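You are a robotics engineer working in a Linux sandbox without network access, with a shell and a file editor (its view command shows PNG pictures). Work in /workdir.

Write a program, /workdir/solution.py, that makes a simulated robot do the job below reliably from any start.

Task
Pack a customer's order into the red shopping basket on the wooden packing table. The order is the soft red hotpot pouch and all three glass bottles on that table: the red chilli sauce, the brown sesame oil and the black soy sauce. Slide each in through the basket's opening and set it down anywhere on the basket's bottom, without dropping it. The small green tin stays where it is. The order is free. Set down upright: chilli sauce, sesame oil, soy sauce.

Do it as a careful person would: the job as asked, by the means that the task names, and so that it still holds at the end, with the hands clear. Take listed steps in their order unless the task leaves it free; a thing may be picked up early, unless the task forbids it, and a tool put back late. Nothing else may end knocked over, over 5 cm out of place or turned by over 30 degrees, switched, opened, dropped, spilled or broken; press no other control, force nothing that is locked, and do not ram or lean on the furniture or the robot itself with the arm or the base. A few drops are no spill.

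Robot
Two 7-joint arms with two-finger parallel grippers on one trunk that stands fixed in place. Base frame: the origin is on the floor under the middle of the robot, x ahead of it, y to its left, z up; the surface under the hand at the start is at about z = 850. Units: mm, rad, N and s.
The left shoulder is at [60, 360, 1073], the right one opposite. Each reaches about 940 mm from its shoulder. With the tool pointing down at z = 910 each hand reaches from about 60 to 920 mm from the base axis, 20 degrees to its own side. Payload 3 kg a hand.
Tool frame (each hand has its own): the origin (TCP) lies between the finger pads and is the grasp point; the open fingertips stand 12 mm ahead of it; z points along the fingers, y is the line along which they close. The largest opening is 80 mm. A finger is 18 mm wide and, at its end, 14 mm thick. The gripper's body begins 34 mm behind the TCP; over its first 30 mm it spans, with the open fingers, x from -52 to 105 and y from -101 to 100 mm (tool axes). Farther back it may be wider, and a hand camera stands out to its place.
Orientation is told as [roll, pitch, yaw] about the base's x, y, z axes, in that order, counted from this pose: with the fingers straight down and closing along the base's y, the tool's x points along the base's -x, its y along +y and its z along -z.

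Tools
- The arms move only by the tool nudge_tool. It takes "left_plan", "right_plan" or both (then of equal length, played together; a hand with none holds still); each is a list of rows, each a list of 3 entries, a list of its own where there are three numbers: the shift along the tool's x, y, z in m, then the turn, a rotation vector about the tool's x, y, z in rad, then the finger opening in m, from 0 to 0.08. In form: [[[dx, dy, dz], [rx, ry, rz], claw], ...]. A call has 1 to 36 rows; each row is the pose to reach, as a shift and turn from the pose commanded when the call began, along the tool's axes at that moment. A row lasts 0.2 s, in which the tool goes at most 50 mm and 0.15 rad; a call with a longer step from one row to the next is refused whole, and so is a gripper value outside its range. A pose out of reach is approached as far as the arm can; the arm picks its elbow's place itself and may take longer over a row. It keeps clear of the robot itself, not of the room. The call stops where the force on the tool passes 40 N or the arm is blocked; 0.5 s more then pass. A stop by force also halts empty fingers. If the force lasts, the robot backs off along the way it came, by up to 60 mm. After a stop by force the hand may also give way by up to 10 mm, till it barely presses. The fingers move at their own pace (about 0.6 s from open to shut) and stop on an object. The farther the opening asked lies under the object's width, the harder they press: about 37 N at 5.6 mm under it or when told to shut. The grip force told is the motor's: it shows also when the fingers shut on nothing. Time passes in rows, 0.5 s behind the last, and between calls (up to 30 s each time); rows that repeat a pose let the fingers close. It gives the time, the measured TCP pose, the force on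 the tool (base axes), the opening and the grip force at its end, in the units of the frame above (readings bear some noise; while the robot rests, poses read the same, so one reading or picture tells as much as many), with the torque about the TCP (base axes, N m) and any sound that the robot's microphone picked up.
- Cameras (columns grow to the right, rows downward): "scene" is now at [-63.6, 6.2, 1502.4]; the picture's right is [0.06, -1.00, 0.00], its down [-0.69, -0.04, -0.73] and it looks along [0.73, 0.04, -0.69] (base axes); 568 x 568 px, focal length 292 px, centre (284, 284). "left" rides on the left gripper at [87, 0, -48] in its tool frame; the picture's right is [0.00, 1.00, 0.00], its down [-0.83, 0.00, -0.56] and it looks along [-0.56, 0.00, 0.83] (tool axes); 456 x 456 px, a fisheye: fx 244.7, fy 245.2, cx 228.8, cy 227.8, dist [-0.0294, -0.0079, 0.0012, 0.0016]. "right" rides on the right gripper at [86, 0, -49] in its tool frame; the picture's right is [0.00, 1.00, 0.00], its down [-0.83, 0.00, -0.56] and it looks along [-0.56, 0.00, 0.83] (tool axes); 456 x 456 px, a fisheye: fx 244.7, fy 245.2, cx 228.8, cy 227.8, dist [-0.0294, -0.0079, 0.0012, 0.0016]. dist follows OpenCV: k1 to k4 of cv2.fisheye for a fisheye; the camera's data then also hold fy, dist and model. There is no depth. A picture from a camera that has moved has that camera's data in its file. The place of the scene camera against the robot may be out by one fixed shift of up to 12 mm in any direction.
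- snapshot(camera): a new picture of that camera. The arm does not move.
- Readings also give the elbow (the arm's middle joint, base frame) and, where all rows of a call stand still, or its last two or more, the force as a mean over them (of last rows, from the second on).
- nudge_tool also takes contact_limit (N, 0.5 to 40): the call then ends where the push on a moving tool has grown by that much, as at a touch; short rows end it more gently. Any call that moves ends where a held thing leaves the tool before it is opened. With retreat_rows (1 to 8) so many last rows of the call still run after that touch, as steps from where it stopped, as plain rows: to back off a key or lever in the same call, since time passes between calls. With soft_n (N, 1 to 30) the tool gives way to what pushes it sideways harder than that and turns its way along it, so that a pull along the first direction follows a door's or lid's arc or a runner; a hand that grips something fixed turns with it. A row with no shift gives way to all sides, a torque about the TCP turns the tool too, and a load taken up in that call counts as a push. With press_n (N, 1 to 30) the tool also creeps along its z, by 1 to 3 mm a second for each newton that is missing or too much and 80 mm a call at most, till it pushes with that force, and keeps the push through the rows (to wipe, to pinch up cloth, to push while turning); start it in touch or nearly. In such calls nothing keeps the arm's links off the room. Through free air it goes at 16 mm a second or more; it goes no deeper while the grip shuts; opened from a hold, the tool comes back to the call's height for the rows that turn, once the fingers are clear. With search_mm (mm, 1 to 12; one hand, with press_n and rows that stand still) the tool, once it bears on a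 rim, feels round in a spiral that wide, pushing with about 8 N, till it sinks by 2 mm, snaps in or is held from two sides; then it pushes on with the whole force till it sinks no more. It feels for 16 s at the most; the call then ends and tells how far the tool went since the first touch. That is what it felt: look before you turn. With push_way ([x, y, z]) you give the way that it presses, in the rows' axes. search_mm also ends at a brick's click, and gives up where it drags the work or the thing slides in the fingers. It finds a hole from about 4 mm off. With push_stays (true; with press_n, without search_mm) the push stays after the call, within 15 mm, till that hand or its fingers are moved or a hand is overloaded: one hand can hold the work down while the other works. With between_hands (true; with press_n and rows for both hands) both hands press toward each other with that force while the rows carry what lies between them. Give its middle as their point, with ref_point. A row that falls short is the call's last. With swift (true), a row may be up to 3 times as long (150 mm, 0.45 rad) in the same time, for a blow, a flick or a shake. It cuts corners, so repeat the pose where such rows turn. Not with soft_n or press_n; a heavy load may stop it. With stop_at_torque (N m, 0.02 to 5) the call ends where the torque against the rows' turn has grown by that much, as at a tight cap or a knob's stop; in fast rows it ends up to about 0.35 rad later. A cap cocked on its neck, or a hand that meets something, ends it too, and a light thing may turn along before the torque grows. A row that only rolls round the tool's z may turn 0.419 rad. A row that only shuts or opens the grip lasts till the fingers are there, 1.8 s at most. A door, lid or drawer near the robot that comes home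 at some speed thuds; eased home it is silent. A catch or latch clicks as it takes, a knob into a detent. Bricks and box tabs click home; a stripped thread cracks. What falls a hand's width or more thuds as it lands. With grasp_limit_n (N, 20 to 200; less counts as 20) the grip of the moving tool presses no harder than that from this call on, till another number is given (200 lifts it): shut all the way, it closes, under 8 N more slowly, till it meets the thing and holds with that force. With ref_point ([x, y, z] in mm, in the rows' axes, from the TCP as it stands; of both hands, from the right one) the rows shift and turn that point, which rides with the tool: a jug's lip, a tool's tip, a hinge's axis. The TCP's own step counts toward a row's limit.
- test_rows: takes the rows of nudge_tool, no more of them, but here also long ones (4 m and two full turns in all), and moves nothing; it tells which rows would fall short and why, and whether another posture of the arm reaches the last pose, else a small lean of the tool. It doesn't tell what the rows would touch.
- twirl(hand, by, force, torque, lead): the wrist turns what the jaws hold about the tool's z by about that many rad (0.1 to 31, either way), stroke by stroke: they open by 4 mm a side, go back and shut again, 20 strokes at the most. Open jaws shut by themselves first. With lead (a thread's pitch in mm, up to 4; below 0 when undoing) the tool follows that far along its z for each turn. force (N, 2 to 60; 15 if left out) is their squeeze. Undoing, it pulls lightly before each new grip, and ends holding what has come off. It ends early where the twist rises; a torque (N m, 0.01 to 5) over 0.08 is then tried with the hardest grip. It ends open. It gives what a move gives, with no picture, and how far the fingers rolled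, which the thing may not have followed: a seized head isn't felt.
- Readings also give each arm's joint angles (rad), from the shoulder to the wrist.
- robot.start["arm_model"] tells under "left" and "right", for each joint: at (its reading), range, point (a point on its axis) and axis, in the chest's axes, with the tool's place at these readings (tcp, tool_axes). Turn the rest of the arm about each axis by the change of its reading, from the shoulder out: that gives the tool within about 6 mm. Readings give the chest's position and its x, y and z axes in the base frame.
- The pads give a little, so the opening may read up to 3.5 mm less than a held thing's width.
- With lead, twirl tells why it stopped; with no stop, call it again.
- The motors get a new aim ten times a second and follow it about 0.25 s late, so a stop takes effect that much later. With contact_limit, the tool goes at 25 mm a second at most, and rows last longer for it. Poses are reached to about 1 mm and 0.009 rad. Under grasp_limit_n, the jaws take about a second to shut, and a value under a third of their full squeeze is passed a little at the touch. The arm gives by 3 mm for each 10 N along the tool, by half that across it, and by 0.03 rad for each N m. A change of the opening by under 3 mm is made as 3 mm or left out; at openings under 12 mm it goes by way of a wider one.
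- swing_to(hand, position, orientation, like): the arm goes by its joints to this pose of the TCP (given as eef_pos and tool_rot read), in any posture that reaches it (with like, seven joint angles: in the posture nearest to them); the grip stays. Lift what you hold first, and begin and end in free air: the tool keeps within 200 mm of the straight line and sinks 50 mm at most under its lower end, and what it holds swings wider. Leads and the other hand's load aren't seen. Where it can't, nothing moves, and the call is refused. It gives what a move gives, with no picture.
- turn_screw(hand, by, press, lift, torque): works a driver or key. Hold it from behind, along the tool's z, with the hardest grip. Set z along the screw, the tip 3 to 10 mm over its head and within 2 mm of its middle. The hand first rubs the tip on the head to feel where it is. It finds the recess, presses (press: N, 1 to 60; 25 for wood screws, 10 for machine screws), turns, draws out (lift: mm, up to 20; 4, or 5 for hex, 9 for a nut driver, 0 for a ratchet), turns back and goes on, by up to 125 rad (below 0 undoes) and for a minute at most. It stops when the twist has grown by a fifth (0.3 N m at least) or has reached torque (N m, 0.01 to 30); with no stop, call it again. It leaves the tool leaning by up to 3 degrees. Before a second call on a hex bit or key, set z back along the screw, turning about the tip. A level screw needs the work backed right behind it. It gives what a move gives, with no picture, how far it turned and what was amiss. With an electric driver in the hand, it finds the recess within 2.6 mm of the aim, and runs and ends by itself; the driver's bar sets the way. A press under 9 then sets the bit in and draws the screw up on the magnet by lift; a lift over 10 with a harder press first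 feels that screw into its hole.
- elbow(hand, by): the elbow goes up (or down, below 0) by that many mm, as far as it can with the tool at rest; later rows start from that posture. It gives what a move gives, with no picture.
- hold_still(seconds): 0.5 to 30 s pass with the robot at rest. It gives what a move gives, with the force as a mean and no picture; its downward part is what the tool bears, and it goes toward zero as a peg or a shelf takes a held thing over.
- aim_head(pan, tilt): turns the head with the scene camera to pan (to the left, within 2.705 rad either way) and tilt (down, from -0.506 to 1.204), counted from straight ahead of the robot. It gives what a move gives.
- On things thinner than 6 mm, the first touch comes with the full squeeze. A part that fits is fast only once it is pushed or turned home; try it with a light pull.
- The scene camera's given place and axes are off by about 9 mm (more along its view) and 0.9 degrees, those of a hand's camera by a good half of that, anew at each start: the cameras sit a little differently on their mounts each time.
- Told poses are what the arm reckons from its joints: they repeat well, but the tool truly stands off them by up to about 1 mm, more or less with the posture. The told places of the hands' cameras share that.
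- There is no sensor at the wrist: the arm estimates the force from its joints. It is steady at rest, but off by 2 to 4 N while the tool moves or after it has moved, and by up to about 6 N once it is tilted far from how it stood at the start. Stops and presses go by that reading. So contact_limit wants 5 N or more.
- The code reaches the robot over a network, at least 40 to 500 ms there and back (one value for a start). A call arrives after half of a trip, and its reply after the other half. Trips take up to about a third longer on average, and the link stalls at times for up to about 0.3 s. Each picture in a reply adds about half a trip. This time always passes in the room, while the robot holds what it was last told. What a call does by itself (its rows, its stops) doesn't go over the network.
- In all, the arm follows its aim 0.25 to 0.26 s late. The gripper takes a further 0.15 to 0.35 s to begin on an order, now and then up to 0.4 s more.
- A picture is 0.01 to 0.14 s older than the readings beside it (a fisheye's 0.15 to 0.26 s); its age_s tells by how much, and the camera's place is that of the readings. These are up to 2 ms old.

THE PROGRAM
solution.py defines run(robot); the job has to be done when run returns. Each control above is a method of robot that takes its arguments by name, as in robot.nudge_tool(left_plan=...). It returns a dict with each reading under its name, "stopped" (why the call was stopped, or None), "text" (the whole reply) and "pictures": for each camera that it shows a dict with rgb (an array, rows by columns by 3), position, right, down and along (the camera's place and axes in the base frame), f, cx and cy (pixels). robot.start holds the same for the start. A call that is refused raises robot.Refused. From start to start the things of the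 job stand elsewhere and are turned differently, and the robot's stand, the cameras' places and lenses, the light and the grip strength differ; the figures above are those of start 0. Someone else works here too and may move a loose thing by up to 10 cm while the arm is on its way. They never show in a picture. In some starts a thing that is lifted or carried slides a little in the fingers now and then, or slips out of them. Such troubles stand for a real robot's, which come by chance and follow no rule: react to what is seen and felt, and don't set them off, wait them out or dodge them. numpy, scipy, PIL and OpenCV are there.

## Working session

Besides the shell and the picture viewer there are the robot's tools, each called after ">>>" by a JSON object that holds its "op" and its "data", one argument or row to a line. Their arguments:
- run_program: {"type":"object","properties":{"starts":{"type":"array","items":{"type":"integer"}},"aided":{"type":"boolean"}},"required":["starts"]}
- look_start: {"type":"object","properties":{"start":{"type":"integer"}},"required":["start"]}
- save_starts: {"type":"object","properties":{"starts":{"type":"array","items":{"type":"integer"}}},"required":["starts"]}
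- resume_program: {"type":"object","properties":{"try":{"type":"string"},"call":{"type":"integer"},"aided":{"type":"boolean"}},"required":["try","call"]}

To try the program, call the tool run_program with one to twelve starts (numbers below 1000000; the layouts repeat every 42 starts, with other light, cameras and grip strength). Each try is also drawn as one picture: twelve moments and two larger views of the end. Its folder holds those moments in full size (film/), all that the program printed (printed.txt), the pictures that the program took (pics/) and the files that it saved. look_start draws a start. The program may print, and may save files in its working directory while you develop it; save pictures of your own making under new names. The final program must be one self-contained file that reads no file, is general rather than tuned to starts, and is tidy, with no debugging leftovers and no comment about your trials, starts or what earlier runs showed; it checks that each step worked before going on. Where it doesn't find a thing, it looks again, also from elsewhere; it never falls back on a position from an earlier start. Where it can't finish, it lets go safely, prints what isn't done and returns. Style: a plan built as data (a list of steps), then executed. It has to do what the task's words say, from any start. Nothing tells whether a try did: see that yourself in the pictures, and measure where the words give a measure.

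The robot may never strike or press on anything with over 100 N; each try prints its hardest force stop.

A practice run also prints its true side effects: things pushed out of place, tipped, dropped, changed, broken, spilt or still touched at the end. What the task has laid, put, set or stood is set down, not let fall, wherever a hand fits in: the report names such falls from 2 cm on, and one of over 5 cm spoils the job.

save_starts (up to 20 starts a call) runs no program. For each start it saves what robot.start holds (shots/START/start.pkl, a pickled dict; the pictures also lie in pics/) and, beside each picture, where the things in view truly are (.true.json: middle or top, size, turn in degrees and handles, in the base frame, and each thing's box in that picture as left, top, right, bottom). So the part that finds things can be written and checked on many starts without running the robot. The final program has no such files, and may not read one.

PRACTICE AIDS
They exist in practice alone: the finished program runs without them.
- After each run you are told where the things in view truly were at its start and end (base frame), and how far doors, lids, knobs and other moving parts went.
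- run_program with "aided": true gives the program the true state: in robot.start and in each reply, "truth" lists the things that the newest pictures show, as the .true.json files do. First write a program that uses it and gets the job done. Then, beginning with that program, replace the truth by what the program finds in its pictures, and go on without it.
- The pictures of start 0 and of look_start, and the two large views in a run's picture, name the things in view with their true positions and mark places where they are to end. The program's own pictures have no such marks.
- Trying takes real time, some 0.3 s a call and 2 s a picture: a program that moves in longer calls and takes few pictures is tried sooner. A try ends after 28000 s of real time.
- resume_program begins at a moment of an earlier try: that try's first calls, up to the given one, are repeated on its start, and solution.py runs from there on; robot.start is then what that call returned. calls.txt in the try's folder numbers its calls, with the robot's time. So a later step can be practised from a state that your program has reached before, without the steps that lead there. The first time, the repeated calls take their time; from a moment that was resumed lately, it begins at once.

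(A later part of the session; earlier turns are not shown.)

```bash
cd /workdir && ls && wc -l src/*.py && cat src/a_model.py
```

```text
__pycache__
base.py
cal.pkl
cal7.pkl
dbg.py
ds.py
e1.py
e10.py
e11.py
e12.py
e13.py
e14.py
e15.py
e2.py
e3.py
e4.py
e5.py
e6.py
e7.py
e8.py
e9.py
kin.py
lib.py
mean.pkl
mk.sh
p0.txt
p1.txt
pics
runs
shots
show.py
sm.py
so.py
solution.py
src
start0
t1.py
t10.py
t2.py
t3.py
t4.py
t5.py
t6.py
t7.py
t8.py
t9.py
tp.py
ts.py
v
  314 src/a_model.py
  311 src/b_see.py
  101 src/b_see_old.py
  209 src/c_plan.py
  114 src/d_act.py
   31 src/dev_log.py
  198 src/e_job.py
   59 src/x_aided.py
   21 src/x_exp.py
 1358 total
"""Pack the hotpot pouch and the three bottles into the shopping basket.

The hand cameras survey the table. From that picture of the scene a plan is built, a list of trips
that each carry one thing, and the trips are executed and checked one by one. Things are gripped at
their tops with the hand leaning back, camera uppermost, so that the wrist passes under the shelf.

Units are mm and rad, in the base frame. A pose is [x, y, z, heading, lean, roll]: the fingers point
along the heading, leaning that far from straight down, and close horizontally unless they are rolled.
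"""
import itertools
from dataclasses import dataclass, replace
from functools import lru_cache

import cv2
import numpy as np
from scipy import ndimage
from scipy.optimize import least_squares
from scipy.spatial.transform import Rotation

# ------------------------------------------------------------------ furniture and things

TABLE_Z = 850.0
TABLE_DEPTH = 600.0
SHELF_Z = 1355.0            # underside of the shelf over the table
SHELF_DEPTH = 260.0         # from the table's back edge to the shelf's front edge
FLOOR_Z = 854.0             # the basket's bottom, inside
RIM_Z = 1088.0              # top of the folded handles on the basket's rim
FLOOR_HALF = np.array([170.0, 104.0])
RIM_HALF = np.array([215.0, 150.0])
CLEAR_Z = 1150.0            # all things on the table are well below this height
CARRY_Z = 1372.0            # at this height of the hand a carried thing passes over all others


@dataclass(frozen=True)
class Kind:
    """The shape of a thing (a stadium-shaped section at each height) and how it is gripped."""
    height: float
    levels: tuple
    radii: tuple
    half_lengths: tuple
    grip_height: float = 0.0
    held_gap: tuple = ()    # the least and the greatest opening of fingers that hold it
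    sag: float = 0.0        # how far it stretches when it hangs


TALL_BOTTLE = Kind(250, (0, 140, 195), (32, 32, 16), (0, 0, 0), 237, (25, 38))
KINDS = {
    "chilli sauce": TALL_BOTTLE,
    "soy sauce": TALL_BOTTLE,
    "sesame oil": Kind(235, (0, 130, 185), (28, 28, 16), (0, 0, 0), 224, (25, 38)),
    "pouch": Kind(270, (0, 100, 200, 270), (40, 40, 20, 10), (70, 70, 75, 78), 244, (-1, 16), 12),
    "tin": Kind(66, (0, 66), (31, 31), (0, 0)),
}
ORDER = ("chilli sauce", "soy sauce", "sesame oil", "pouch")


@dataclass(frozen=True)
class Thing:
    """An upright thing on the table or, if packed, in the basket."""
    name: str
    x: float
    y: float
    yaw: float = 0.0
    packed: bool = False

    @property
    def kind(self):
        return KINDS[self.name]

    @property
    def xy(self):
        return np.array([self.x, self.y])

    @property
    def foot(self):
        return FLOOR_Z if self.packed else TABLE_Z

    def distance(self, points):
        """Signed distance of points from the thing's surface."""
        kind = self.kind
        u, v = to_frame(points, self.x, self.y, self.yaw)
        height = points[..., 2] - self.foot
        radius = np.interp(height, kind.levels, kind.radii)
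        u = np.maximum(np.abs(u) - np.maximum(np.interp(height, kind.levels, kind.half_lengths) - radius, 0), 0)
        return corner(np.sqrt(u * u + v * v) - radius, height - kind.height)


@dataclass(frozen=True)
class Basket:
    x: float
    y: float
    yaw: float

    def place(self, u, v):
        """Base x and y of a point that is given along and across the basket."""
        c, s = np.cos(self.yaw), np.sin(self.yaw)
        return self.x + c * u - s * v, self.y + s * u + c * v

    def outside(self, points, half, radius=35.0):
        """Signed distance, seen from above, from a rounded rectangle round the basket's middle."""
        u, v = to_frame(points, self.x, self.y, self.yaw)
        return corner(np.abs(u) - half[0] + radius, np.abs(v) - half[1] + radius) - radius

    def distance(self, points):
        """Signed distance of points from the basket's walls and rim."""
        z = points[..., 2]
        half_thickness = np.interp(z, (1040, 1060), (2, 7))
        flare = np.interp(z, (FLOOR_Z, 1080), (0, 32)) + half_thickness
        return corner(np.abs(self.outside(points, FLOOR_HALF) - flare) - half_thickness, z - RIM_Z)


@dataclass(frozen=True)
class Scene:
    back: float             # x of the table's back edge
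    basket: Basket
    things: tuple

    @property
    def shelf(self):
        return self.back - SHELF_DEPTH

    @property
    def waiting(self):
        return [thing for thing in self.things if thing.name in ORDER and not thing.packed]

    def get(self, name):
        return next((thing for thing in self.things if thing.name == name), None)

    def without(self, name):
        return replace(self, things=tuple(thing for thing in self.things if thing.name != name))

    def having(self, *things):
        named = {thing.name: thing for thing in self.things + things}
        return replace(self, things=tuple(named[name] for name in sorted(named)))

    def clearance(self, centres, radii):
        """The free space round each of the spheres."""
        x, y, z = centres[..., 0], centres[..., 1], centres[..., 2]
        bracket = np.maximum(0.87 * np.maximum(SHELF_Z - z, 0) - 0.5 * (x - self.shelf - 20), y + 290)
        bracket = np.maximum(bracket, self.shelf - x)
        free = np.minimum(np.minimum(corner(self.shelf - x, SHELF_Z - z), bracket), self.back + 10 - x)
        low = z - radii < CLEAR_Z
        if low.any():
            near = centres[low]
            distances = [body.distance(near) for body in self.things + (self.basket,)]
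            free[low] = np.minimum(free[low], np.min(distances, axis=0))
        return free - radii


def corner(a, b):
    """Signed distance from the quadrant a < 0, b < 0."""
    outer = np.sqrt(np.maximum(a, 0) ** 2 + np.maximum(b, 0) ** 2)
    return outer + np.minimum(np.maximum(a, b), 0)


def to_frame(points, x, y, yaw):
    c, s = float(np.cos(yaw)), float(np.sin(yaw))
    dx, dy = points[..., 0] - float(x), points[..., 1] - float(y)
    return c * dx + s * dy, c * dy - s * dx


def unit(vectors):
    vectors = np.asarray(vectors, float)
    return vectors / np.linalg.norm(vectors, axis=-1, keepdims=True)


def half_turn(angle):
    """The angle, modulo half a turn, that is nearest to zero."""
    return (angle + np.pi / 2) % np.pi - np.pi / 2


@lru_cache(None)
def body_spheres(kind):
    """Spheres (along, across, up, radius) that fill a thing, counted from where it is gripped."""
    spheres = []
    for height in np.arange(45, kind.grip_height - 20, 38):
        radius = np.interp(height, kind.levels, kind.radii)
        reach = max(np.interp(height, kind.levels, kind.half_lengths) - radius, 0)
        spheres += [(u, 0, height, radius) for u in np.unique(np.linspace(-reach, reach, 3))]
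    across, along = kind.radii[0] - 10, max(kind.half_lengths[0], kind.radii[0]) - 10
    spheres += [(along * np.cos(angle), across * np.sin(angle), 10, 10) for angle in np.arange(8) * np.pi / 4]
    return np.array(spheres) - (0, 0, kind.grip_height + kind.sag, 0)


# ------------------------------------------------------------------ the arms

SIDES = {"left": 1, "right": -1}
FINGERS_DOWN = np.diag([-1.0, 1.0, -1.0])       # tool axes at roll, pitch, yaw = 0
HOME_JOINTS = (-0.25, -0.54, 0.0, 2.0, 0.0, 1.17, -3.1)
ELBOW_STRAIGHT = 0.47       # joint 4 of a fully stretched arm
OTHER_SIDE = 370.0          # a hand keeps this side of the other one, which waits at home
OPENING = 58.0              # of the fingers on their way to a thing

# (x, y, z, radius) in the tool frame: the gripper's body, the block under it, the camera, the wrist.
HAND_SPHERES = np.array(
    [(-9, y, -44, 11) for y in np.linspace(-91, 91, 13)]
    + [(9, y, -44, 11) for y in np.linspace(-91, 91, 5)]
    + [(0, y, -86, 32) for y in np.linspace(-72, 72, 5)]
    + [(-42, y, -54, 13) for y in (-6, 6)] + [(-36, 0, -76, 21), (88, 0, -66, 23), (55, 0, -75, 15)]
    + [(0, 0, z, 56) for z in (-130, -165, -200, -225, -250)])
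# (back from the wrist along the forearm, towards the forearm's side plate, radius)
FOREARM_SPHERES = np.array([(320, 0, 62), (260, 0, 62), (205, 20, 58), (150, 72, 42), (100, 86, 42),
                            (50, 88, 44), (0, 84, 54), (0, 40, 56), (0, -5, 56)])


def home(hand):
    return np.array([500.0, SIDES[hand] * 500.0, CARRY_Z, SIDES[hand] * 0.3, np.radians(30), 0.0])


def attitude(pose):
    """The tool's axes, as columns, at one pose or at an array of them."""
    (ch, cl, cr), (sh, sl, sr) = (np.moveaxis(wave(pose[..., 3:]), -1, 0) for wave in (np.cos, np.sin))
    entries = [ch * cl + sh * sr * sl, sh * cr, ch * sl - sh * sr * cl,
               sh * cl - ch * sr * sl, -ch * cr, sh * sl + ch * sr * cl,
               cr * sl, -sr, -cr * cl]
    return np.stack(entries, axis=-1).reshape(pose.shape[:-1] + (3, 3))


def shifted(pose, dx=0.0, dy=0.0, dz=0.0):
    return pose + (dx, dy, dz, 0, 0, 0)


def subdivide(vias, step, turn):
    """The poses along straight legs between vias (..., K, 6), without the first via."""
    poses = []
    for k in range(vias.shape[-2] - 1):
        first, leg = vias[..., k, :], vias[..., k + 1, :] - vias[..., k, :]
        count = max(np.linalg.norm(leg[..., :3], axis=-1).max() / step,
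                    np.linalg.norm(leg[..., 3:], axis=-1).max() / turn)
        count = max(int(np.ceil(count)), 1)
        poses += [first + leg * (i + 1) / count for i in range(count)]
    return np.stack(poses, axis=-2)


def hand_spheres(poses, load=None):
    """Centres (..., M, 3) and radii (M) of spheres that fill the hand and what it holds."""
    gap = 16 if load else OPENING / 2
    fingers = [(0, side * (gap + y), z, r) for side in (-1, 1) for y, z, r in ((7, 2, 11), (14, -20, 14))]
    hand = np.vstack([HAND_SPHERES, fingers])
    offsets, radii = hand[:, :3] @ attitude(poses).swapaxes(-1, -2), hand[:, 3]
    if load:
        body, upright = body_spheres(load), attitude(poses * (1, 1, 1, 1, 0, 0)) * (1, 1, -1)
        offsets = np.concatenate([offsets, body[:, :3] @ upright.swapaxes(-1, -2)], axis=-2)
        radii = np.r_[radii, body[:, 3]]
    return (poses[..., None, :3] + offsets).astype(np.float32), radii.astype(np.float32)


class Arm:
    """Kinematics and body of one arm. All methods work on batches of postures."""

    def __init__(self, hand, model, chest):
        self.hand, self.side = hand, SIDES[hand]
        self.zero, self.range = np.array(model["at"]), np.array(model["range"])
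        self.points, self.axes = np.array(model["point"]) + chest, unit(model["axis"])
        self.tcp = np.array(model["tcp"]) + chest
        self.tool = Rotation.from_matrix(np.transpose(model["tool_axes"])).as_matrix()
        self.skews = [np.cross(np.eye(3), axis) for axis in self.axes]
        self.home_joints = self.follow(HOME_JOINTS, np.tile(home(hand), (1, 12, 1)))[0, -1]

    def bearing(self, x, y):
        return np.arctan2(y - self.points[0, 1], x - self.points[0, 0])

    def chain(self, joints):
        """The TCP, the tool's axes, and a point on and the axis of each joint."""
        turn, shift, points, axes = np.tile(np.eye(3), (len(joints), 1, 1)), 0.0, [], []
        for angle, point, axis, skew in zip((joints - self.zero).T, self.points, self.axes, self.skews):
            points.append(turn @ point + shift)
            axes.append(turn @ axis)
            angle = angle[:, None, None]
            turn = turn @ (np.eye(3) + np.sin(angle) * skew + (1 - np.cos(angle)) * (skew @ skew))
            shift = points[-1] - turn @ point
        return turn @ self.tcp + shift, turn @ self.tool, np.stack(points, 1), np.stack(axes, 1)

    def advance(self, joints, poses):
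        """One step towards the poses by the least joint motion, which is how the robot moves."""
        tcp, tool, points, axes = self.chain(joints)
        jacobian = np.concatenate([np.cross(axes, tcp[:, None] - points) / 1000, axes], axis=2)
        error = np.concatenate([(poses[:, :3] - tcp) / 1000,
                                np.cross(tool, attitude(poses), axis=1).sum(axis=2) / 2], axis=1)
        normal = jacobian.transpose(0, 2, 1) @ jacobian + 1e-4 * np.eye(6)
        return joints + np.clip((jacobian @ np.linalg.solve(normal, error[..., None]))[..., 0], -0.5, 0.5)

    def follow(self, joints, poses):
        """The postures (N, S, 7) through which the arm follows poses (N, S, 6)."""
        joints, postures = np.broadcast_to(joints, (len(poses), 7)), []
        for k in range(poses.shape[1]):
            joints = self.advance(joints, poses[:, k])
            postures.append(joints)
        return np.stack(postures, axis=1)

    def posture(self, poses):
        """The postures in which the arm arrives at poses (N, 6) from home."""
        vias = np.stack([np.broadcast_to(home(self.hand), poses.shape), poses, poses, poses], axis=1)
        return self.follow(self.home_joints, subdivide(vias, 70, 0.2))[:, -1]

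    def margins(self, scene, joints, poses, load=None):
        """The room, in mm, to the scene and to the arm's own limits along poses (N, S, 6); the last postures."""
        postures = self.follow(joints, poses)
        swing = np.abs(np.diff(postures, axis=1, prepend=postures[:, :1])).max(axis=2).ravel()
        shape, joints, poses = poses.shape[:2], postures.reshape(-1, 7), poses.reshape(-1, 6)
        tcp, _, points, axes = self.chain(joints)
        wrist = points[:, 4]
        ahead = axes[:, 4] * np.sign(np.sum(axes[:, 4] * (wrist - points[:, 3]), axis=1))[:, None]
        forearm = (wrist[:, None] - ahead[:, None] * FOREARM_SPHERES[:, :1]
                   - self.side * axes[:, 5, None] * FOREARM_SPHERES[:, 1:2])
        centres, radii = hand_spheres(poses, load)
        centres = np.concatenate([centres, forearm], axis=1, dtype=np.float32)
        radii = np.concatenate([radii, FOREARM_SPHERES[:, 2] + 4], dtype=np.float32)
        limits = np.minimum(joints - self.range[:, 0], self.range[:, 1] - joints).min(axis=1)
        margins = [scene.clearance(centres, radii).min(axis=1),
                   (self.side * centres[..., 1] - radii).min(axis=1) + OTHER_SIDE,
                   100 * limits, 50 * (joints[:, 3] - ELBOW_STRAIGHT), 60 * (0.5 - swing),
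                   100 - 5 * np.linalg.norm(tcp - poses[:, :3], axis=1)]
        return np.min(margins, axis=0).reshape(shape), postures[:, -1]
```

```bash
cd /workdir && cat src/b_see.py
```

```text
# ------------------------------------------------------------------ the hand cameras

CAMERA_SPREAD = np.array([0.007, 0.007, 0.007, 3.5, 3.5, 3.5])     # of a camera's turn and shift on its mount
WOOD = np.array([0.30, 0.44])       # log red/green and log green/blue of the table in neutral light


class Camera:
    """What is learnt about a hand camera: its turn and shift on the mount, and its colour cast."""

    def __init__(self):
        self.mount, self.cast = np.zeros(6), np.zeros(2)


class View:
    """A picture of a hand camera."""

    def __init__(self, camera, picture):
        self.camera, self.picture = camera, picture
        self.rgb = np.ascontiguousarray(picture["rgb"])
        self.focal = np.array([picture["f"], picture["fy"]])
        self.centre = np.array([picture["cx"], picture["cy"]])
        rows, columns = np.indices(self.rgb.shape[:2])
        aside, down = np.abs(columns - self.centre[0]), rows - self.centre[1]
        hand = (down > 162 - 0.0011 * aside ** 2) | ((down > 45) & (aside > 72) & (aside < 95 + 0.95 * down))
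        self.free = (~hand & (np.hypot(aside, down) < 240) & (np.maximum(aside, -down) < 221)).astype(np.uint8)

    def frame(self):
        """The camera's position, and its axes as columns."""
        axes, mount = np.transpose([self.picture[key] for key in ("right", "down", "along")]), self.camera.mount
        return self.picture["position"] + axes @ mount[3:], axes @ Rotation.from_rotvec(mount[:3]).as_matrix()

    def stretch(self, angle):
        return 1 + angle ** 2 * np.polyval(np.flip(self.picture["dist"]), angle ** 2)

    def pixels(self, points):
        position, axes = self.frame()
        local = (points - position) @ axes
        aside = np.hypot(local[..., 0], local[..., 1]) + 1e-9
        angle = np.minimum(np.arctan2(aside, local[..., 2]), 1.5)
        pixels = self.centre + self.focal * local[..., :2] * (angle * self.stretch(angle) / aside)[..., None]
        return pixels.astype(np.float32)

    def bearings(self, pixels):
        """The directions of pixels in the camera's own axes."""
        flat = (pixels - self.centre) / self.focal
        radius = angle = np.linalg.norm(flat, axis=-1, keepdims=True) + 1e-9
        for _ in range(5):
            angle = radius / self.stretch(angle)
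        return np.concatenate([flat * np.sin(angle) / radius, np.cos(angle)], axis=-1)

    def sample(self, points):
        """The colours at a sheet of points (rows, columns, 3), and where the picture shows the room at all."""
        pixels = self.pixels(points)
        return (cv2.remap(self.rgb, pixels, None, cv2.INTER_LINEAR, borderMode=cv2.BORDER_REPLICATE),
                cv2.remap(self.free, pixels, None, cv2.INTER_NEAREST))

    def tones(self, rgb):
        """Log red/green, log green/blue and log brightness, without the colour cast."""
        logs, cast = np.log(rgb + np.float32(8)), self.camera.cast.astype(np.float32)
        return (logs[..., 0] - logs[..., 1] - cast[0], logs[..., 1] - logs[..., 2] - cast[1],
                np.log(rgb.mean(axis=-1, dtype=np.float32) + 8))


def sheet(centre, reach, step, level):
    """A level grid of points that reaches that far along x and y to both sides of the centre."""
    x, y = (middle + step * np.arange(-count, count + 1)
            for middle, count in zip(centre, np.ceil(np.broadcast_to(reach, 2) / step)))
    return np.stack(np.broadcast_arrays(x[:, None], y, level), axis=-1)


def marks(view):
    """Bearings and descriptors of marks in the picture, as they look from straight above."""
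    position, _ = view.frame()
    points = sheet(position[:2] + (120, 0), 520, 2, position[2] - 520)
    rgb, free = view.sample(points)
    sift = cv2.SIFT_create(1500, contrastThreshold=0.015, enable_precise_upscale=True)
    found, descriptors = sift.detectAndCompute(cv2.createCLAHE(2.0, (6, 6)).apply(rgb[..., 1].copy()),
                                               cv2.erode(free, np.ones((9, 9))))
    places = points[0, 0] + [(2 * mark.pt[1], 2 * mark.pt[0], 0) for mark in found]
    return view.bearings(view.pixels(places)), descriptors


def calibrate(views):
    """Correct the cameras' mounts so that rays to the same mark meet, and their casts by the table's wood."""
    cameras = list(dict.fromkeys(view.camera for view in views))
    found, pairs = [marks(view) for view in views], []
    for i, j in itertools.combinations(range(len(views)), 2):
        matches = [(a.queryIdx, a.trainIdx) for a, b in cv2.BFMatcher().knnMatch(found[i][1], found[j][1], 2)
                   if a.distance < 0.75 * b.distance]
        if matches:
            first, second = np.transpose(matches)
            pairs.append((i, j, found[i][0][first], found[j][0][second]))

    def misses(values):
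        for camera, mount in zip(cameras, values.reshape(-1, 6)):
            camera.mount = mount * CAMERA_SPREAD
        frames, angles = [view.frame() for view in views], []
        for i, j, first, second in pairs:
            base, first, second = frames[j][0] - frames[i][0], first @ frames[i][1].T, second @ frames[j][1].T
            across = np.cross(base, first), np.cross(base, second)
            angles.append(np.sum(across[0] * second, axis=1) / np.linalg.norm(np.hstack(across), axis=1))
        return np.concatenate(angles)

    values = np.zeros(6 * len(cameras))
    for gate in (0.04, 0.012, 0.005, 0.004):
        kept = np.abs(misses(values)) < gate
        values = least_squares(lambda v: np.r_[misses(v)[kept] * 3 / gate, 0.5 * v], values, loss="soft_l1").x
    table = sheet((720, 250), (220, 400), 10, TABLE_Z)
    for camera, mount in zip(cameras, values.reshape(-1, 6)):
        camera.mount, offsets = mount * CAMERA_SPREAD, []
        for view in views:
            if view.camera is camera:
                rgb, free = view.sample(table)
                offsets.append(np.transpose(view.tones(rgb[free > 0])[:2]) - WOOD)
        offsets = np.concatenate(offsets)
        camera.cast = camera.cast + np.median(offsets[(np.abs(offsets) < (0.28, 0.42)).all(axis=1)], axis=0)


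# ------------------------------------------------------------------ finding things

def ramp(values, low, high):
    return np.clip((values - low) / (high - low), 0, 1)


def likeness(colour, a, b, light):
    """How much the tones look like that colour, from 0 to 1."""
    hue, chroma = np.degrees(np.arctan2(b, a)), np.hypot(a, b)
    if colour == "red":
        return np.maximum(ramp(hue, 42, 30) * ramp(a, 0.3, 0.5), ramp(a, 0.55, 0.8))
    if colour == "yellow":
        return ramp(hue, 60, 70) * ramp(hue, 105, 92) * ramp(chroma, 0.25, 0.4)
    if colour == "grey":
        return ramp(chroma, 0.25, 0.12) * ramp(light, 4.0, 4.4)
    return ramp(a, 0.02, 0.18)


def rounded(half_length, half_width, radius):
    """Points on a rounded rectangle, as complex numbers, and the squares of their normals."""
    bends = np.exp(2j * np.pi * (np.arange(257) + 0.5) / 256)
    corners = (half_length - radius) * np.sign(bends.real) + 1j * (half_width - radius) * np.sign(bends.imag)
    corners = corners + radius * bends
    run = np.r_[0, np.cumsum(np.abs(np.diff(corners)))]
    points = np.interp(np.arange(0, run[-1], 0.5), run, corners)
    return points, -np.exp(2j * np.angle(np.roll(points, -1) - np.roll(points, 1)))


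@dataclass(frozen=True, eq=False)
class Top:
    """What a thing looks like from above: edges along its top's outline, and a colour somewhat lower down."""
    outline: np.ndarray
    edges: np.ndarray       # the squared normal at each point of the outline, times its weight
    colour: str
    fill: np.ndarray        # points that have the colour
    depth: float            # of those points under the top
    period: float = 0.0     # the turn after which it looks the same again; 0 if it is round

    @property
    def size(self):
        return np.abs(np.r_[self.outline, self.fill]).max() + 1

    def layers(self, views, points):
        """What the views agree on at a level sheet of points: edge directions, the colour, and being in view."""
        step, total = points[0, 1, 1] - points[0, 0, 1], 0
        for view in views:
            (rgb, free), (lower, free_lower) = view.sample(points), view.sample(points - (0, 0, self.depth))
            tones = cv2.GaussianBlur(np.dstack(view.tones(rgb)) * np.float32([1, 0.5, 0.6]), (0, 0), 0.8)
            along, across = np.gradient(tones, axis=(0, 1))
            strength = (along ** 2 + across ** 2).sum(axis=2) + np.float32(FAINT_EDGE * step) ** 2
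            layers = [(along ** 2 - across ** 2).sum(axis=2) / strength, 2 * (along * across).sum(axis=2) / strength,
                      likeness(self.colour, *view.tones(lower)), np.ones_like(strength)]
            total = total + (free & free_lower) * np.array(layers)
        return total / (total[3] + np.float32(0.04 * len(views)))

    def scores(self, layers, step, yaw):
        """How well the top, turned by yaw, fits the layers at each place, from 0 to 1."""
        size, turn = int(np.ceil(self.size / step)), np.exp(1j * yaw)

        def mean(layer, points, weights=1.0):
            stencil = np.zeros((2 * size + 1, 2 * size + 1), np.float32)
            cells = points * turn / step + (size + 0.5) * (1 + 1j)
            np.add.at(stencil, (cells.real.astype(int), cells.imag.astype(int)), weights / len(points))
            return cv2.matchTemplate(layers[layer], stencil, cv2.TM_CCORR)

        edges, seen = self.edges * turn ** 2, np.maximum(mean(3, self.outline), 0.6)
        fit = mean(0, self.outline, edges.real) + mean(1, self.outline, edges.imag)
        return fit / seen * ramp(mean(2, self.fill) / seen, 0.2, 0.75)


def disc_top(radius, colour, depth):
    outline, edges = rounded(radius, radius, radius)
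    return Top(outline, edges, colour, np.outer((0.3, 0.55, 0.8), outline).ravel(), depth)


def pouch_top():
    """The sealed edge, which bows towards the pouch's back. Like edges beside or beyond it count against it."""
    along, beyond = np.arange(-75, 75.1, 0.5), np.arange(3, 22, 0.5)
    seal = along + 1j * (10 - along ** 2 / 1100)
    parts = (seal, seal + 13j, seal - 13j, seal[0] - beyond, seal[-1] + beyond)
    edges = np.repeat((-1, 0.4, 0.4, 0.8, 0.8), [len(part) for part in parts])
    return Top(np.concatenate(parts), edges * len(edges) / len(seal), "red", 0.85 * along + 4j, 75, 2 * np.pi)


def basket_top():
    """The band of the rim. Like edges beside it count against it."""
    parts = [np.array(rounded(*(RIM_HALF - inset), 44 - inset)) * [[1], [weight]]
             for inset, weight in ((-10, -1.4), (-1, 1.4), (3, 1.4), (7, 1.4), (11, 1.4), (15, 1.4), (24, -1.4))]
    return Top(*np.hstack(parts), "red", rounded(*(RIM_HALF - 24), 25)[0], 0, np.pi)


RED_CAP, BASKET_TOP = disc_top(15.5, "red", 6), basket_top()
TOPS = {"chilli sauce": RED_CAP, "soy sauce": RED_CAP, "sesame oil": disc_top(15.5, "yellow", 6),
        "pouch": pouch_top(), "tin": disc_top(31, "grey", 0)}
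FOUND = 0.34                # the least score of a match that is believed
FAINT_EDGE = 0.03           # change of tone per mm
CHAMFER = 3.0               # the edges of a top show this far under its highest point


def match(views, top, level, centre, reach, step, yaws, allowed=None):
    """The best fit of a top near a centre: its score, its x and y, and its yaw."""
    places = sheet(centre, reach, step, level - CHAMFER)
    border = (np.ceil(np.divide(reach, step)) + np.ceil(top.size / step) - 0.5) * step
    layers = top.layers(views, sheet(centre, border, step, level - CHAMFER))
    mask, best = allowed(places) if allowed else 1, (-1.0, centre, 0.0)
    for yaw in yaws:
        scores = top.scores(layers, step, yaw) * mask
        if scores.max() > best[0]:
            best = scores.max(), places.reshape(-1, 3)[scores.argmax(), :2], yaw
    return best


def locate(views, top, level, centre, reach, allowed=None, yaw=0.0, turn=None):
    """A coarse match at all yaws within turn of yaw, and then a fine one."""
    step = 1 + np.sqrt(top.size) / 5 if np.max(reach) > 50 else 1.5
    turn = top.period / 2 if turn is None else min(turn, top.period / 2)
    yaws = yaw + np.arange(-turn, turn + 1e-6, 1.6 * step / top.size)
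    _, centre, yaw = match(views, top, level, centre, reach, step, yaws, allowed)
    yaws = yaw + np.arange(-5, 6) / top.size if top.period else [0.0]
    return match(views, top, level, centre, 2 * step + 2, 1.0, yaws, allowed)


def sight(views, thing, reach, turn):
    """The thing as the views show it near its place, or None."""
    score, xy, yaw = locate(views, TOPS[thing.name], thing.foot + thing.kind.height, thing.xy, reach,
                            yaw=thing.yaw, turn=turn)
    return replace(thing, x=xy[0], y=xy[1], yaw=yaw) if score > FOUND else None


def in_sight(view, scene, thing):
    """Whether nothing hides the thing's top from the camera."""
    outline = TOPS[thing.name].outline[::20] * np.exp(1j * thing.yaw)
    points = np.c_[outline.real, outline.imag, np.zeros(len(outline))] + (*thing.xy, thing.foot + thing.kind.height)
    rays = points + np.linspace(0, 0.9, 30)[:, None, None] * (view.frame()[0] - points)
    return view.sample(points[None])[1].all() and scene.without(thing.name).clearance(rays, np.zeros(1)).min() > 0


def mean_likeness(views, points, colour):
    """For each row of a sheet of points, how much it looks like that colour in the views."""
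    total, count = 0, 1
    for view in views:
        rgb, free = view.sample(points)
        total, count = total + (free * likeness(colour, *view.tones(rgb))).sum(axis=1), count + free.sum(axis=1)
    return total / count


def find_basket(views, back):
    score, xy, yaw = locate(views, BASKET_TOP, RIM_Z, (back - TABLE_DEPTH / 2, 0), (200, 550))
    return Basket(*xy, half_turn(yaw)) if score > FOUND else None


def find_thing(views, scene, name):
    """Search the table and then the basket, but not where the scene has other things."""
    kind, basket = KINDS[name], scene.basket
    for packed, centre, reach in ((False, (scene.back - TABLE_DEPTH / 2, 150), (TABLE_DEPTH / 2, 680)),
                                  (True, (basket.x, basket.y), 220)):
        def allowed(places):
            inside = -basket.outside(places, RIM_HALF)
            free = [other.distance(places * (1, 1, 0) + (0, 0, 1050)) > 10 for other in scene.things]
            return np.all(free + [inside > 22 if packed else inside < -8], axis=0)

        level = (FLOOR_Z if packed else TABLE_Z) + kind.height
        score, xy, yaw = locate(views, TOPS[name], level, centre, reach, allowed)
        if score > FOUND:
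            return Thing(name, *xy, yaw, packed)
    return None


def name_sauces(views, bottles):
    """Of the bottles with red caps, the chilli sauce has the red neck label and the soy sauce the yellow one."""
    def redness(bottle):
        label = sheet(bottle.xy, 4, 4, bottle.foot + 155)
        return np.mean(mean_likeness(views, label, "red") - mean_likeness(views, label, "yellow"))

    bottles = sorted(bottles, key=redness)
    only_chilli = len(bottles) == 1 and redness(bottles[0]) > 0.1
    return [replace(bottle, name=name) for bottle, name in zip(bottles, ("soy sauce", "chilli sauce")[only_chilli:])]


def perceive(views):
    """The scene that the views show, with the things that stand upright in it, or None without the basket."""
    strip = sheet((1030, 400), (250, 300), 2, TABLE_Z)
    back = strip[ndimage.gaussian_filter1d(mean_likeness(views, strip, "wood"), 2, order=1).argmin(), 0, 0]
    scene = Scene(back, find_basket(views, back), ())
    if scene.basket is None:
        return None
    for name in TOPS:
        thing = find_thing(views, scene, name)
        scene = scene.having(thing) if thing else scene
    sauces = [thing for thing in scene.things if TOPS[thing.name] is RED_CAP]
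    return scene.without("chilli sauce").without("soy sauce").having(*name_sauces(views, sauces))
```

```bash
cd /workdir && cat src/c_plan.py
```

```text
# ------------------------------------------------------------------ planning

LEANS = np.radians([5, 20, 28, 36, 44, 51, 57])
HEADINGS = np.radians([0, 15, -15, 30, -30, 48, -48])
ROLLS = np.radians([0, 18, 33, 46])
HOVER = 16.0                # a thing is lifted this far before it moves sideways
TRIP_COST = 2.0
HOPELESS = 60.0             # the cost of leaving a thing unpacked
BOTTLE_SLOTS = [(u, v) for u in (-120, -40, 40, 120) for v in (-56, 56)]
POUCH_SLOTS = ([(u, 0, np.pi / 2) for u in (-112, 112)] + [(u, v, 0) for u in (-80, 80) for v in (-47, 47)]
               + [(s * 92, 0, a * np.pi / 4) for s in (-1, 1) for a in (-1, 1)])


@dataclass(frozen=True)
class Trip:
    """One step of the plan: a hand takes a thing and sets it down as goal."""
    hand: str
    thing: Thing
    goal: Thing
    way_out: np.ndarray     # vias from the grip on the thing up to carrying height
    way_in: np.ndarray      # the same from the grip on the goal


def risk(margin):
    """The cost of passing something with this much room."""
    return 10 * np.exp(np.clip(-margin / 4, -20, 20))


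def lifted(pose, load):
    return shifted(pose, dz=HOVER + load.sag)


def backed_off(pose):
    """The pose from which the open hand looks at a thing, clear of its top."""
    pose = pose.copy()
    pose[..., :2] -= 40 * attitude(pose)[..., :2, 2]
    pose[..., 2] = CLEAR_Z
    return pose


def grips(arm, thing):
    """Poses that grip a thing, and the cost of each. The pouch's soft top lets the hand roll aside."""
    bearing = arm.bearing(thing.x, thing.y)
    if thing.name == "pouch":
        askew = half_turn(thing.yaw - bearing)
        turns = [turn for turn in (askew, askew - np.pi * np.sign(askew)) if abs(turn) < 2.3]
        angles = [(turn, lean, -np.sign(turn) * roll) for turn in turns for lean in LEANS for roll in ROLLS
                  if np.cos(lean) * np.cos(roll) > 0.5]
        weights = (0.1, 3.0, 4.0)
    else:
        angles, weights = [(turn, lean, 0) for turn in HEADINGS for lean in LEANS[1:]], (0.2, 0.7, 0)
    place = (thing.x, thing.y, thing.foot + thing.kind.grip_height, bearing, 0, 0)
    return np.c_[np.zeros((len(angles), 3)), angles] + place, (np.array(angles) - (0, 0.5, 0)) ** 2 @ weights


def ways_up(shelf, pose, load):
    """Paths from a grip out from under the shelf and up to carrying height."""
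    centres, radii = hand_spheres(pose, load)
    overhang = (centres[:, 0] + radii)[centres[:, 2] > pose[2] - 20].max() - shelf
    if load.half_lengths[-1]:
        overhang = max(overhang, pose[0] + load.half_lengths[-1] * abs(np.cos(pose[3])) - shelf - 10)
    ways = set()
    for room, aside, rise in itertools.product((7, 22), (0, 0.5, -0.5, 1.2, -1.2), (0, 90)):
        back = max(overhang + room, 0)
        ways.add((back, aside * back, rise if back else 0))
    return [[pose, lifted(pose, load), shifted(lifted(pose, load), -back, aside, rise),
             shifted(pose, -back, aside, CARRY_Z - pose[2])] for back, aside, rise in sorted(ways)]


class Visits:
    """The ways in which one arm can fetch a thing from a place or bring it there, with their costs."""

    def __init__(self, arm, furniture, thing):
        poses, costs = grips(arm, thing)
        probes = np.stack([poses, backed_off(poses)], axis=1)
        joints = arm.posture(poses)
        margins = arm.margins(furniture, joints, probes)[0].min(axis=1)
        ways = [(k, way) for k in np.flatnonzero(margins > 0)
                for way in ways_up(furniture.shelf, poses[k], thing.kind)]
        self.costs, self.hindrance = np.zeros(0), lru_cache(None)(self.hindrance)
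        if not ways:
            return
        index, ways = map(np.array, zip(*ways))
        path = subdivide(ways, 35, 0.15)
        margins = np.minimum(margins[index], arm.margins(furniture, joints[index], path, thing.kind)[0].min(axis=1))
        good = margins > -4
        self.ways, self.costs = ways[good], (risk(margins) + costs[index])[good]
        self.leans = np.abs(self.ways[:, 0, 4, None] - LEANS).argmin(axis=1)
        swept = []
        for centres, radii in (hand_spheres(path[good], thing.kind), hand_spheres(probes[index][good])):
            low = np.nonzero(centres[..., 2] - radii < CLEAR_Z)
            swept.append((low[0], centres[low], radii[low[2]]))
        self.owners, self.centres, self.radii = map(np.concatenate, zip(*swept))

    def hindrance(self, other):
        """What another thing adds to the cost of each way."""
        near = np.abs(self.centres[:, :2] - other.xy).max(axis=1) < 140
        margins = np.full(len(self.costs), 80.0)
        np.minimum.at(margins, self.owners[near], other.distance(self.centres[near]) - self.radii[near])
        return risk(margins)

    def cheapest(self, others):
        """For each lean the least cost among the other things, and the number of that way."""
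        table = np.full((len(LEANS), len(self.costs) + 1), np.inf)
        if len(self.costs):
            table[self.leans, np.arange(len(self.costs))] = self.costs + sum(map(self.hindrance, others))
        return table.min(axis=1), table.argmin(axis=1)


class Planner:
    """Finds the order, the hands and the places that pack the things with the least risk."""

    def __init__(self, arms, scene, blocked=()):
        self.arms, self.furniture, self.blocked = arms, replace(scene, things=()), blocked
        self.visits, self.plan = lru_cache(None)(self.visits), lru_cache(None)(self.plan)

    def visits(self, hand, thing):
        if thing.name == "soy sauce":
            return self.visits(hand, replace(thing, name="chilli sauce"))
        return Visits(self.arms[hand], self.furniture, thing)

    def trip(self, thing, goal, others):
        """The cheapest trip from thing to goal among the other things, and its cost."""
        best = np.inf, None
        for hand in SIDES:
            if any(hand == barred and spot.name == thing.name and np.linalg.norm(spot.xy - end.xy) < 20
                   for barred, spot in self.blocked for end in (thing, goal)):
                continue
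            pick, place = self.visits(hand, thing), self.visits(hand, goal)
            (pick_costs, pick_ways), (place_costs, place_ways) = pick.cheapest(others), place.cheapest(others)
            costs = TRIP_COST + pick_costs + place_costs
            lean = costs.argmin()
            if costs[lean] < best[0]:
                best = costs[lean], Trip(hand, thing, goal, pick.ways[pick_ways[lean]], place.ways[place_ways[lean]])
        return best

    def slots(self, name, others):
        """The free places for a thing in the basket."""
        basket = self.furniture.basket
        places = POUCH_SLOTS if name == "pouch" else [(u, v, 0) for u, v in BOTTLE_SLOTS]
        slots = [Thing(name, *basket.place(u, v), basket.yaw + turn, True) for u, v, turn in places]
        return [slot for slot in slots if all(gap(slot, other) > 6 for other in others)]

    def spots(self, name, others):
        """Free places on the table, in front of the shelf, where one hand can leave a thing for the other."""
        spots = [Thing(name, self.furniture.shelf - back, y) for back in (130, 240) for y in (-30, 70, 170, 270)]
        return [spot for spot in spots if all(gap(spot, other) > 35 for other in others + (self.furniture.basket,))]

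    def routes(self, thing, others):
        """For each slot the cheapest list of trips that brings the thing there, with its cost."""
        stages = sorted(((*self.trip(thing, spot, others), spot) for spot in self.spots(thing.name, others)),
                        key=lambda stage: stage[0] + 0.002 * stage[2].y)[:3]
        for slot in self.slots(thing.name, others):
            cost, trip = self.trip(thing, slot, others)
            best = cost, [trip]
            for first_cost, first, spot in stages:
                if first_cost + TRIP_COST < best[0]:
                    cost, trip = self.trip(spot, slot, others)
                    if first_cost + cost < best[0]:
                        best = first_cost + cost, [first, trip]
            yield best

    def plan(self, scene):
        """The cheapest list of trips that packs what is waiting, with its cost."""
        best = HOPELESS * len(scene.waiting), []
        for thing in scene.waiting:
            for cost, trips in self.routes(thing, scene.without(thing.name).things):
                if cost < min(best[0], HOPELESS):
                    rest_cost, rest = self.plan(scene.having(trips[-1].goal))
                    if cost + rest_cost < best[0]:
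                        best = cost + rest_cost, trips + rest
        return best


@lru_cache(None)
def gap(thing, other):
    """The room between a standing thing and another body."""
    centres, radii = hand_spheres(np.array([thing.x, thing.y, thing.foot + thing.kind.grip_height, thing.yaw, 0, 0]),
                                  thing.kind)
    count = len(body_spheres(thing.kind))
    room = (other.distance(centres[-count:]) - radii[-count:]).min()
    return -room if isinstance(other, Basket) and other.outside(thing.xy, RIM_HALF) < 0 else room


def roomiest(arm, scene, joints, vias, load=None):
    """Shift the inner vias of a path until it has the most room. Gives the path and its least margin."""
    random, vias = np.random.default_rng(0), np.array(vias)
    inner, lowest = np.arange(1, len(vias) - 1), min(vias[0, 2], vias[-1, 2])
    scale = np.array([1, 1, 1, 0.005, 0 if load else 0.004, 0])
    for spread in (40, 30, 20, 20, 12, 12, 8, 5):
        paths = np.tile(vias, (1 + 10 * len(inner), 1, 1))
        shifts = spread * scale * random.normal(size=(len(paths) - 1, 6)) * (random.random((len(paths) - 1, 6)) < 0.6)
        paths[np.arange(1, len(paths)), np.repeat(inner, 10)] += shifts
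        paths[..., 2] = np.maximum(paths[..., 2], lowest)
        margins, _ = arm.margins(scene, joints, subdivide(paths, 22, 0.1), load)
        legs = np.diff(paths, axis=1) * (1, 1, 1, 150, 150, 150)
        costs = (risk(margins) + 0.2 * risk(margins / 3)).sum(axis=1) + 0.002 * np.linalg.norm(legs, axis=2).sum(axis=1)
        vias, margin = paths[costs.argmin()], margins[costs.argmin()].min()
    return vias, margin


def way_home(hand, shelf, pose):
    """A first guess at vias that lead the empty hand from a pose out from under the shelf and home."""
    centres, radii = hand_spheres(pose)
    knee = shifted(pose, dx=min(shelf - 25 - (centres[:, 0] + radii).max(), 0))
    top = np.r_[knee[:2], max(knee[2], 1290), knee[3:]]
    return np.array([pose, knee, top, shifted((top + home(hand)) / 2, dx=-20), home(hand)])
```

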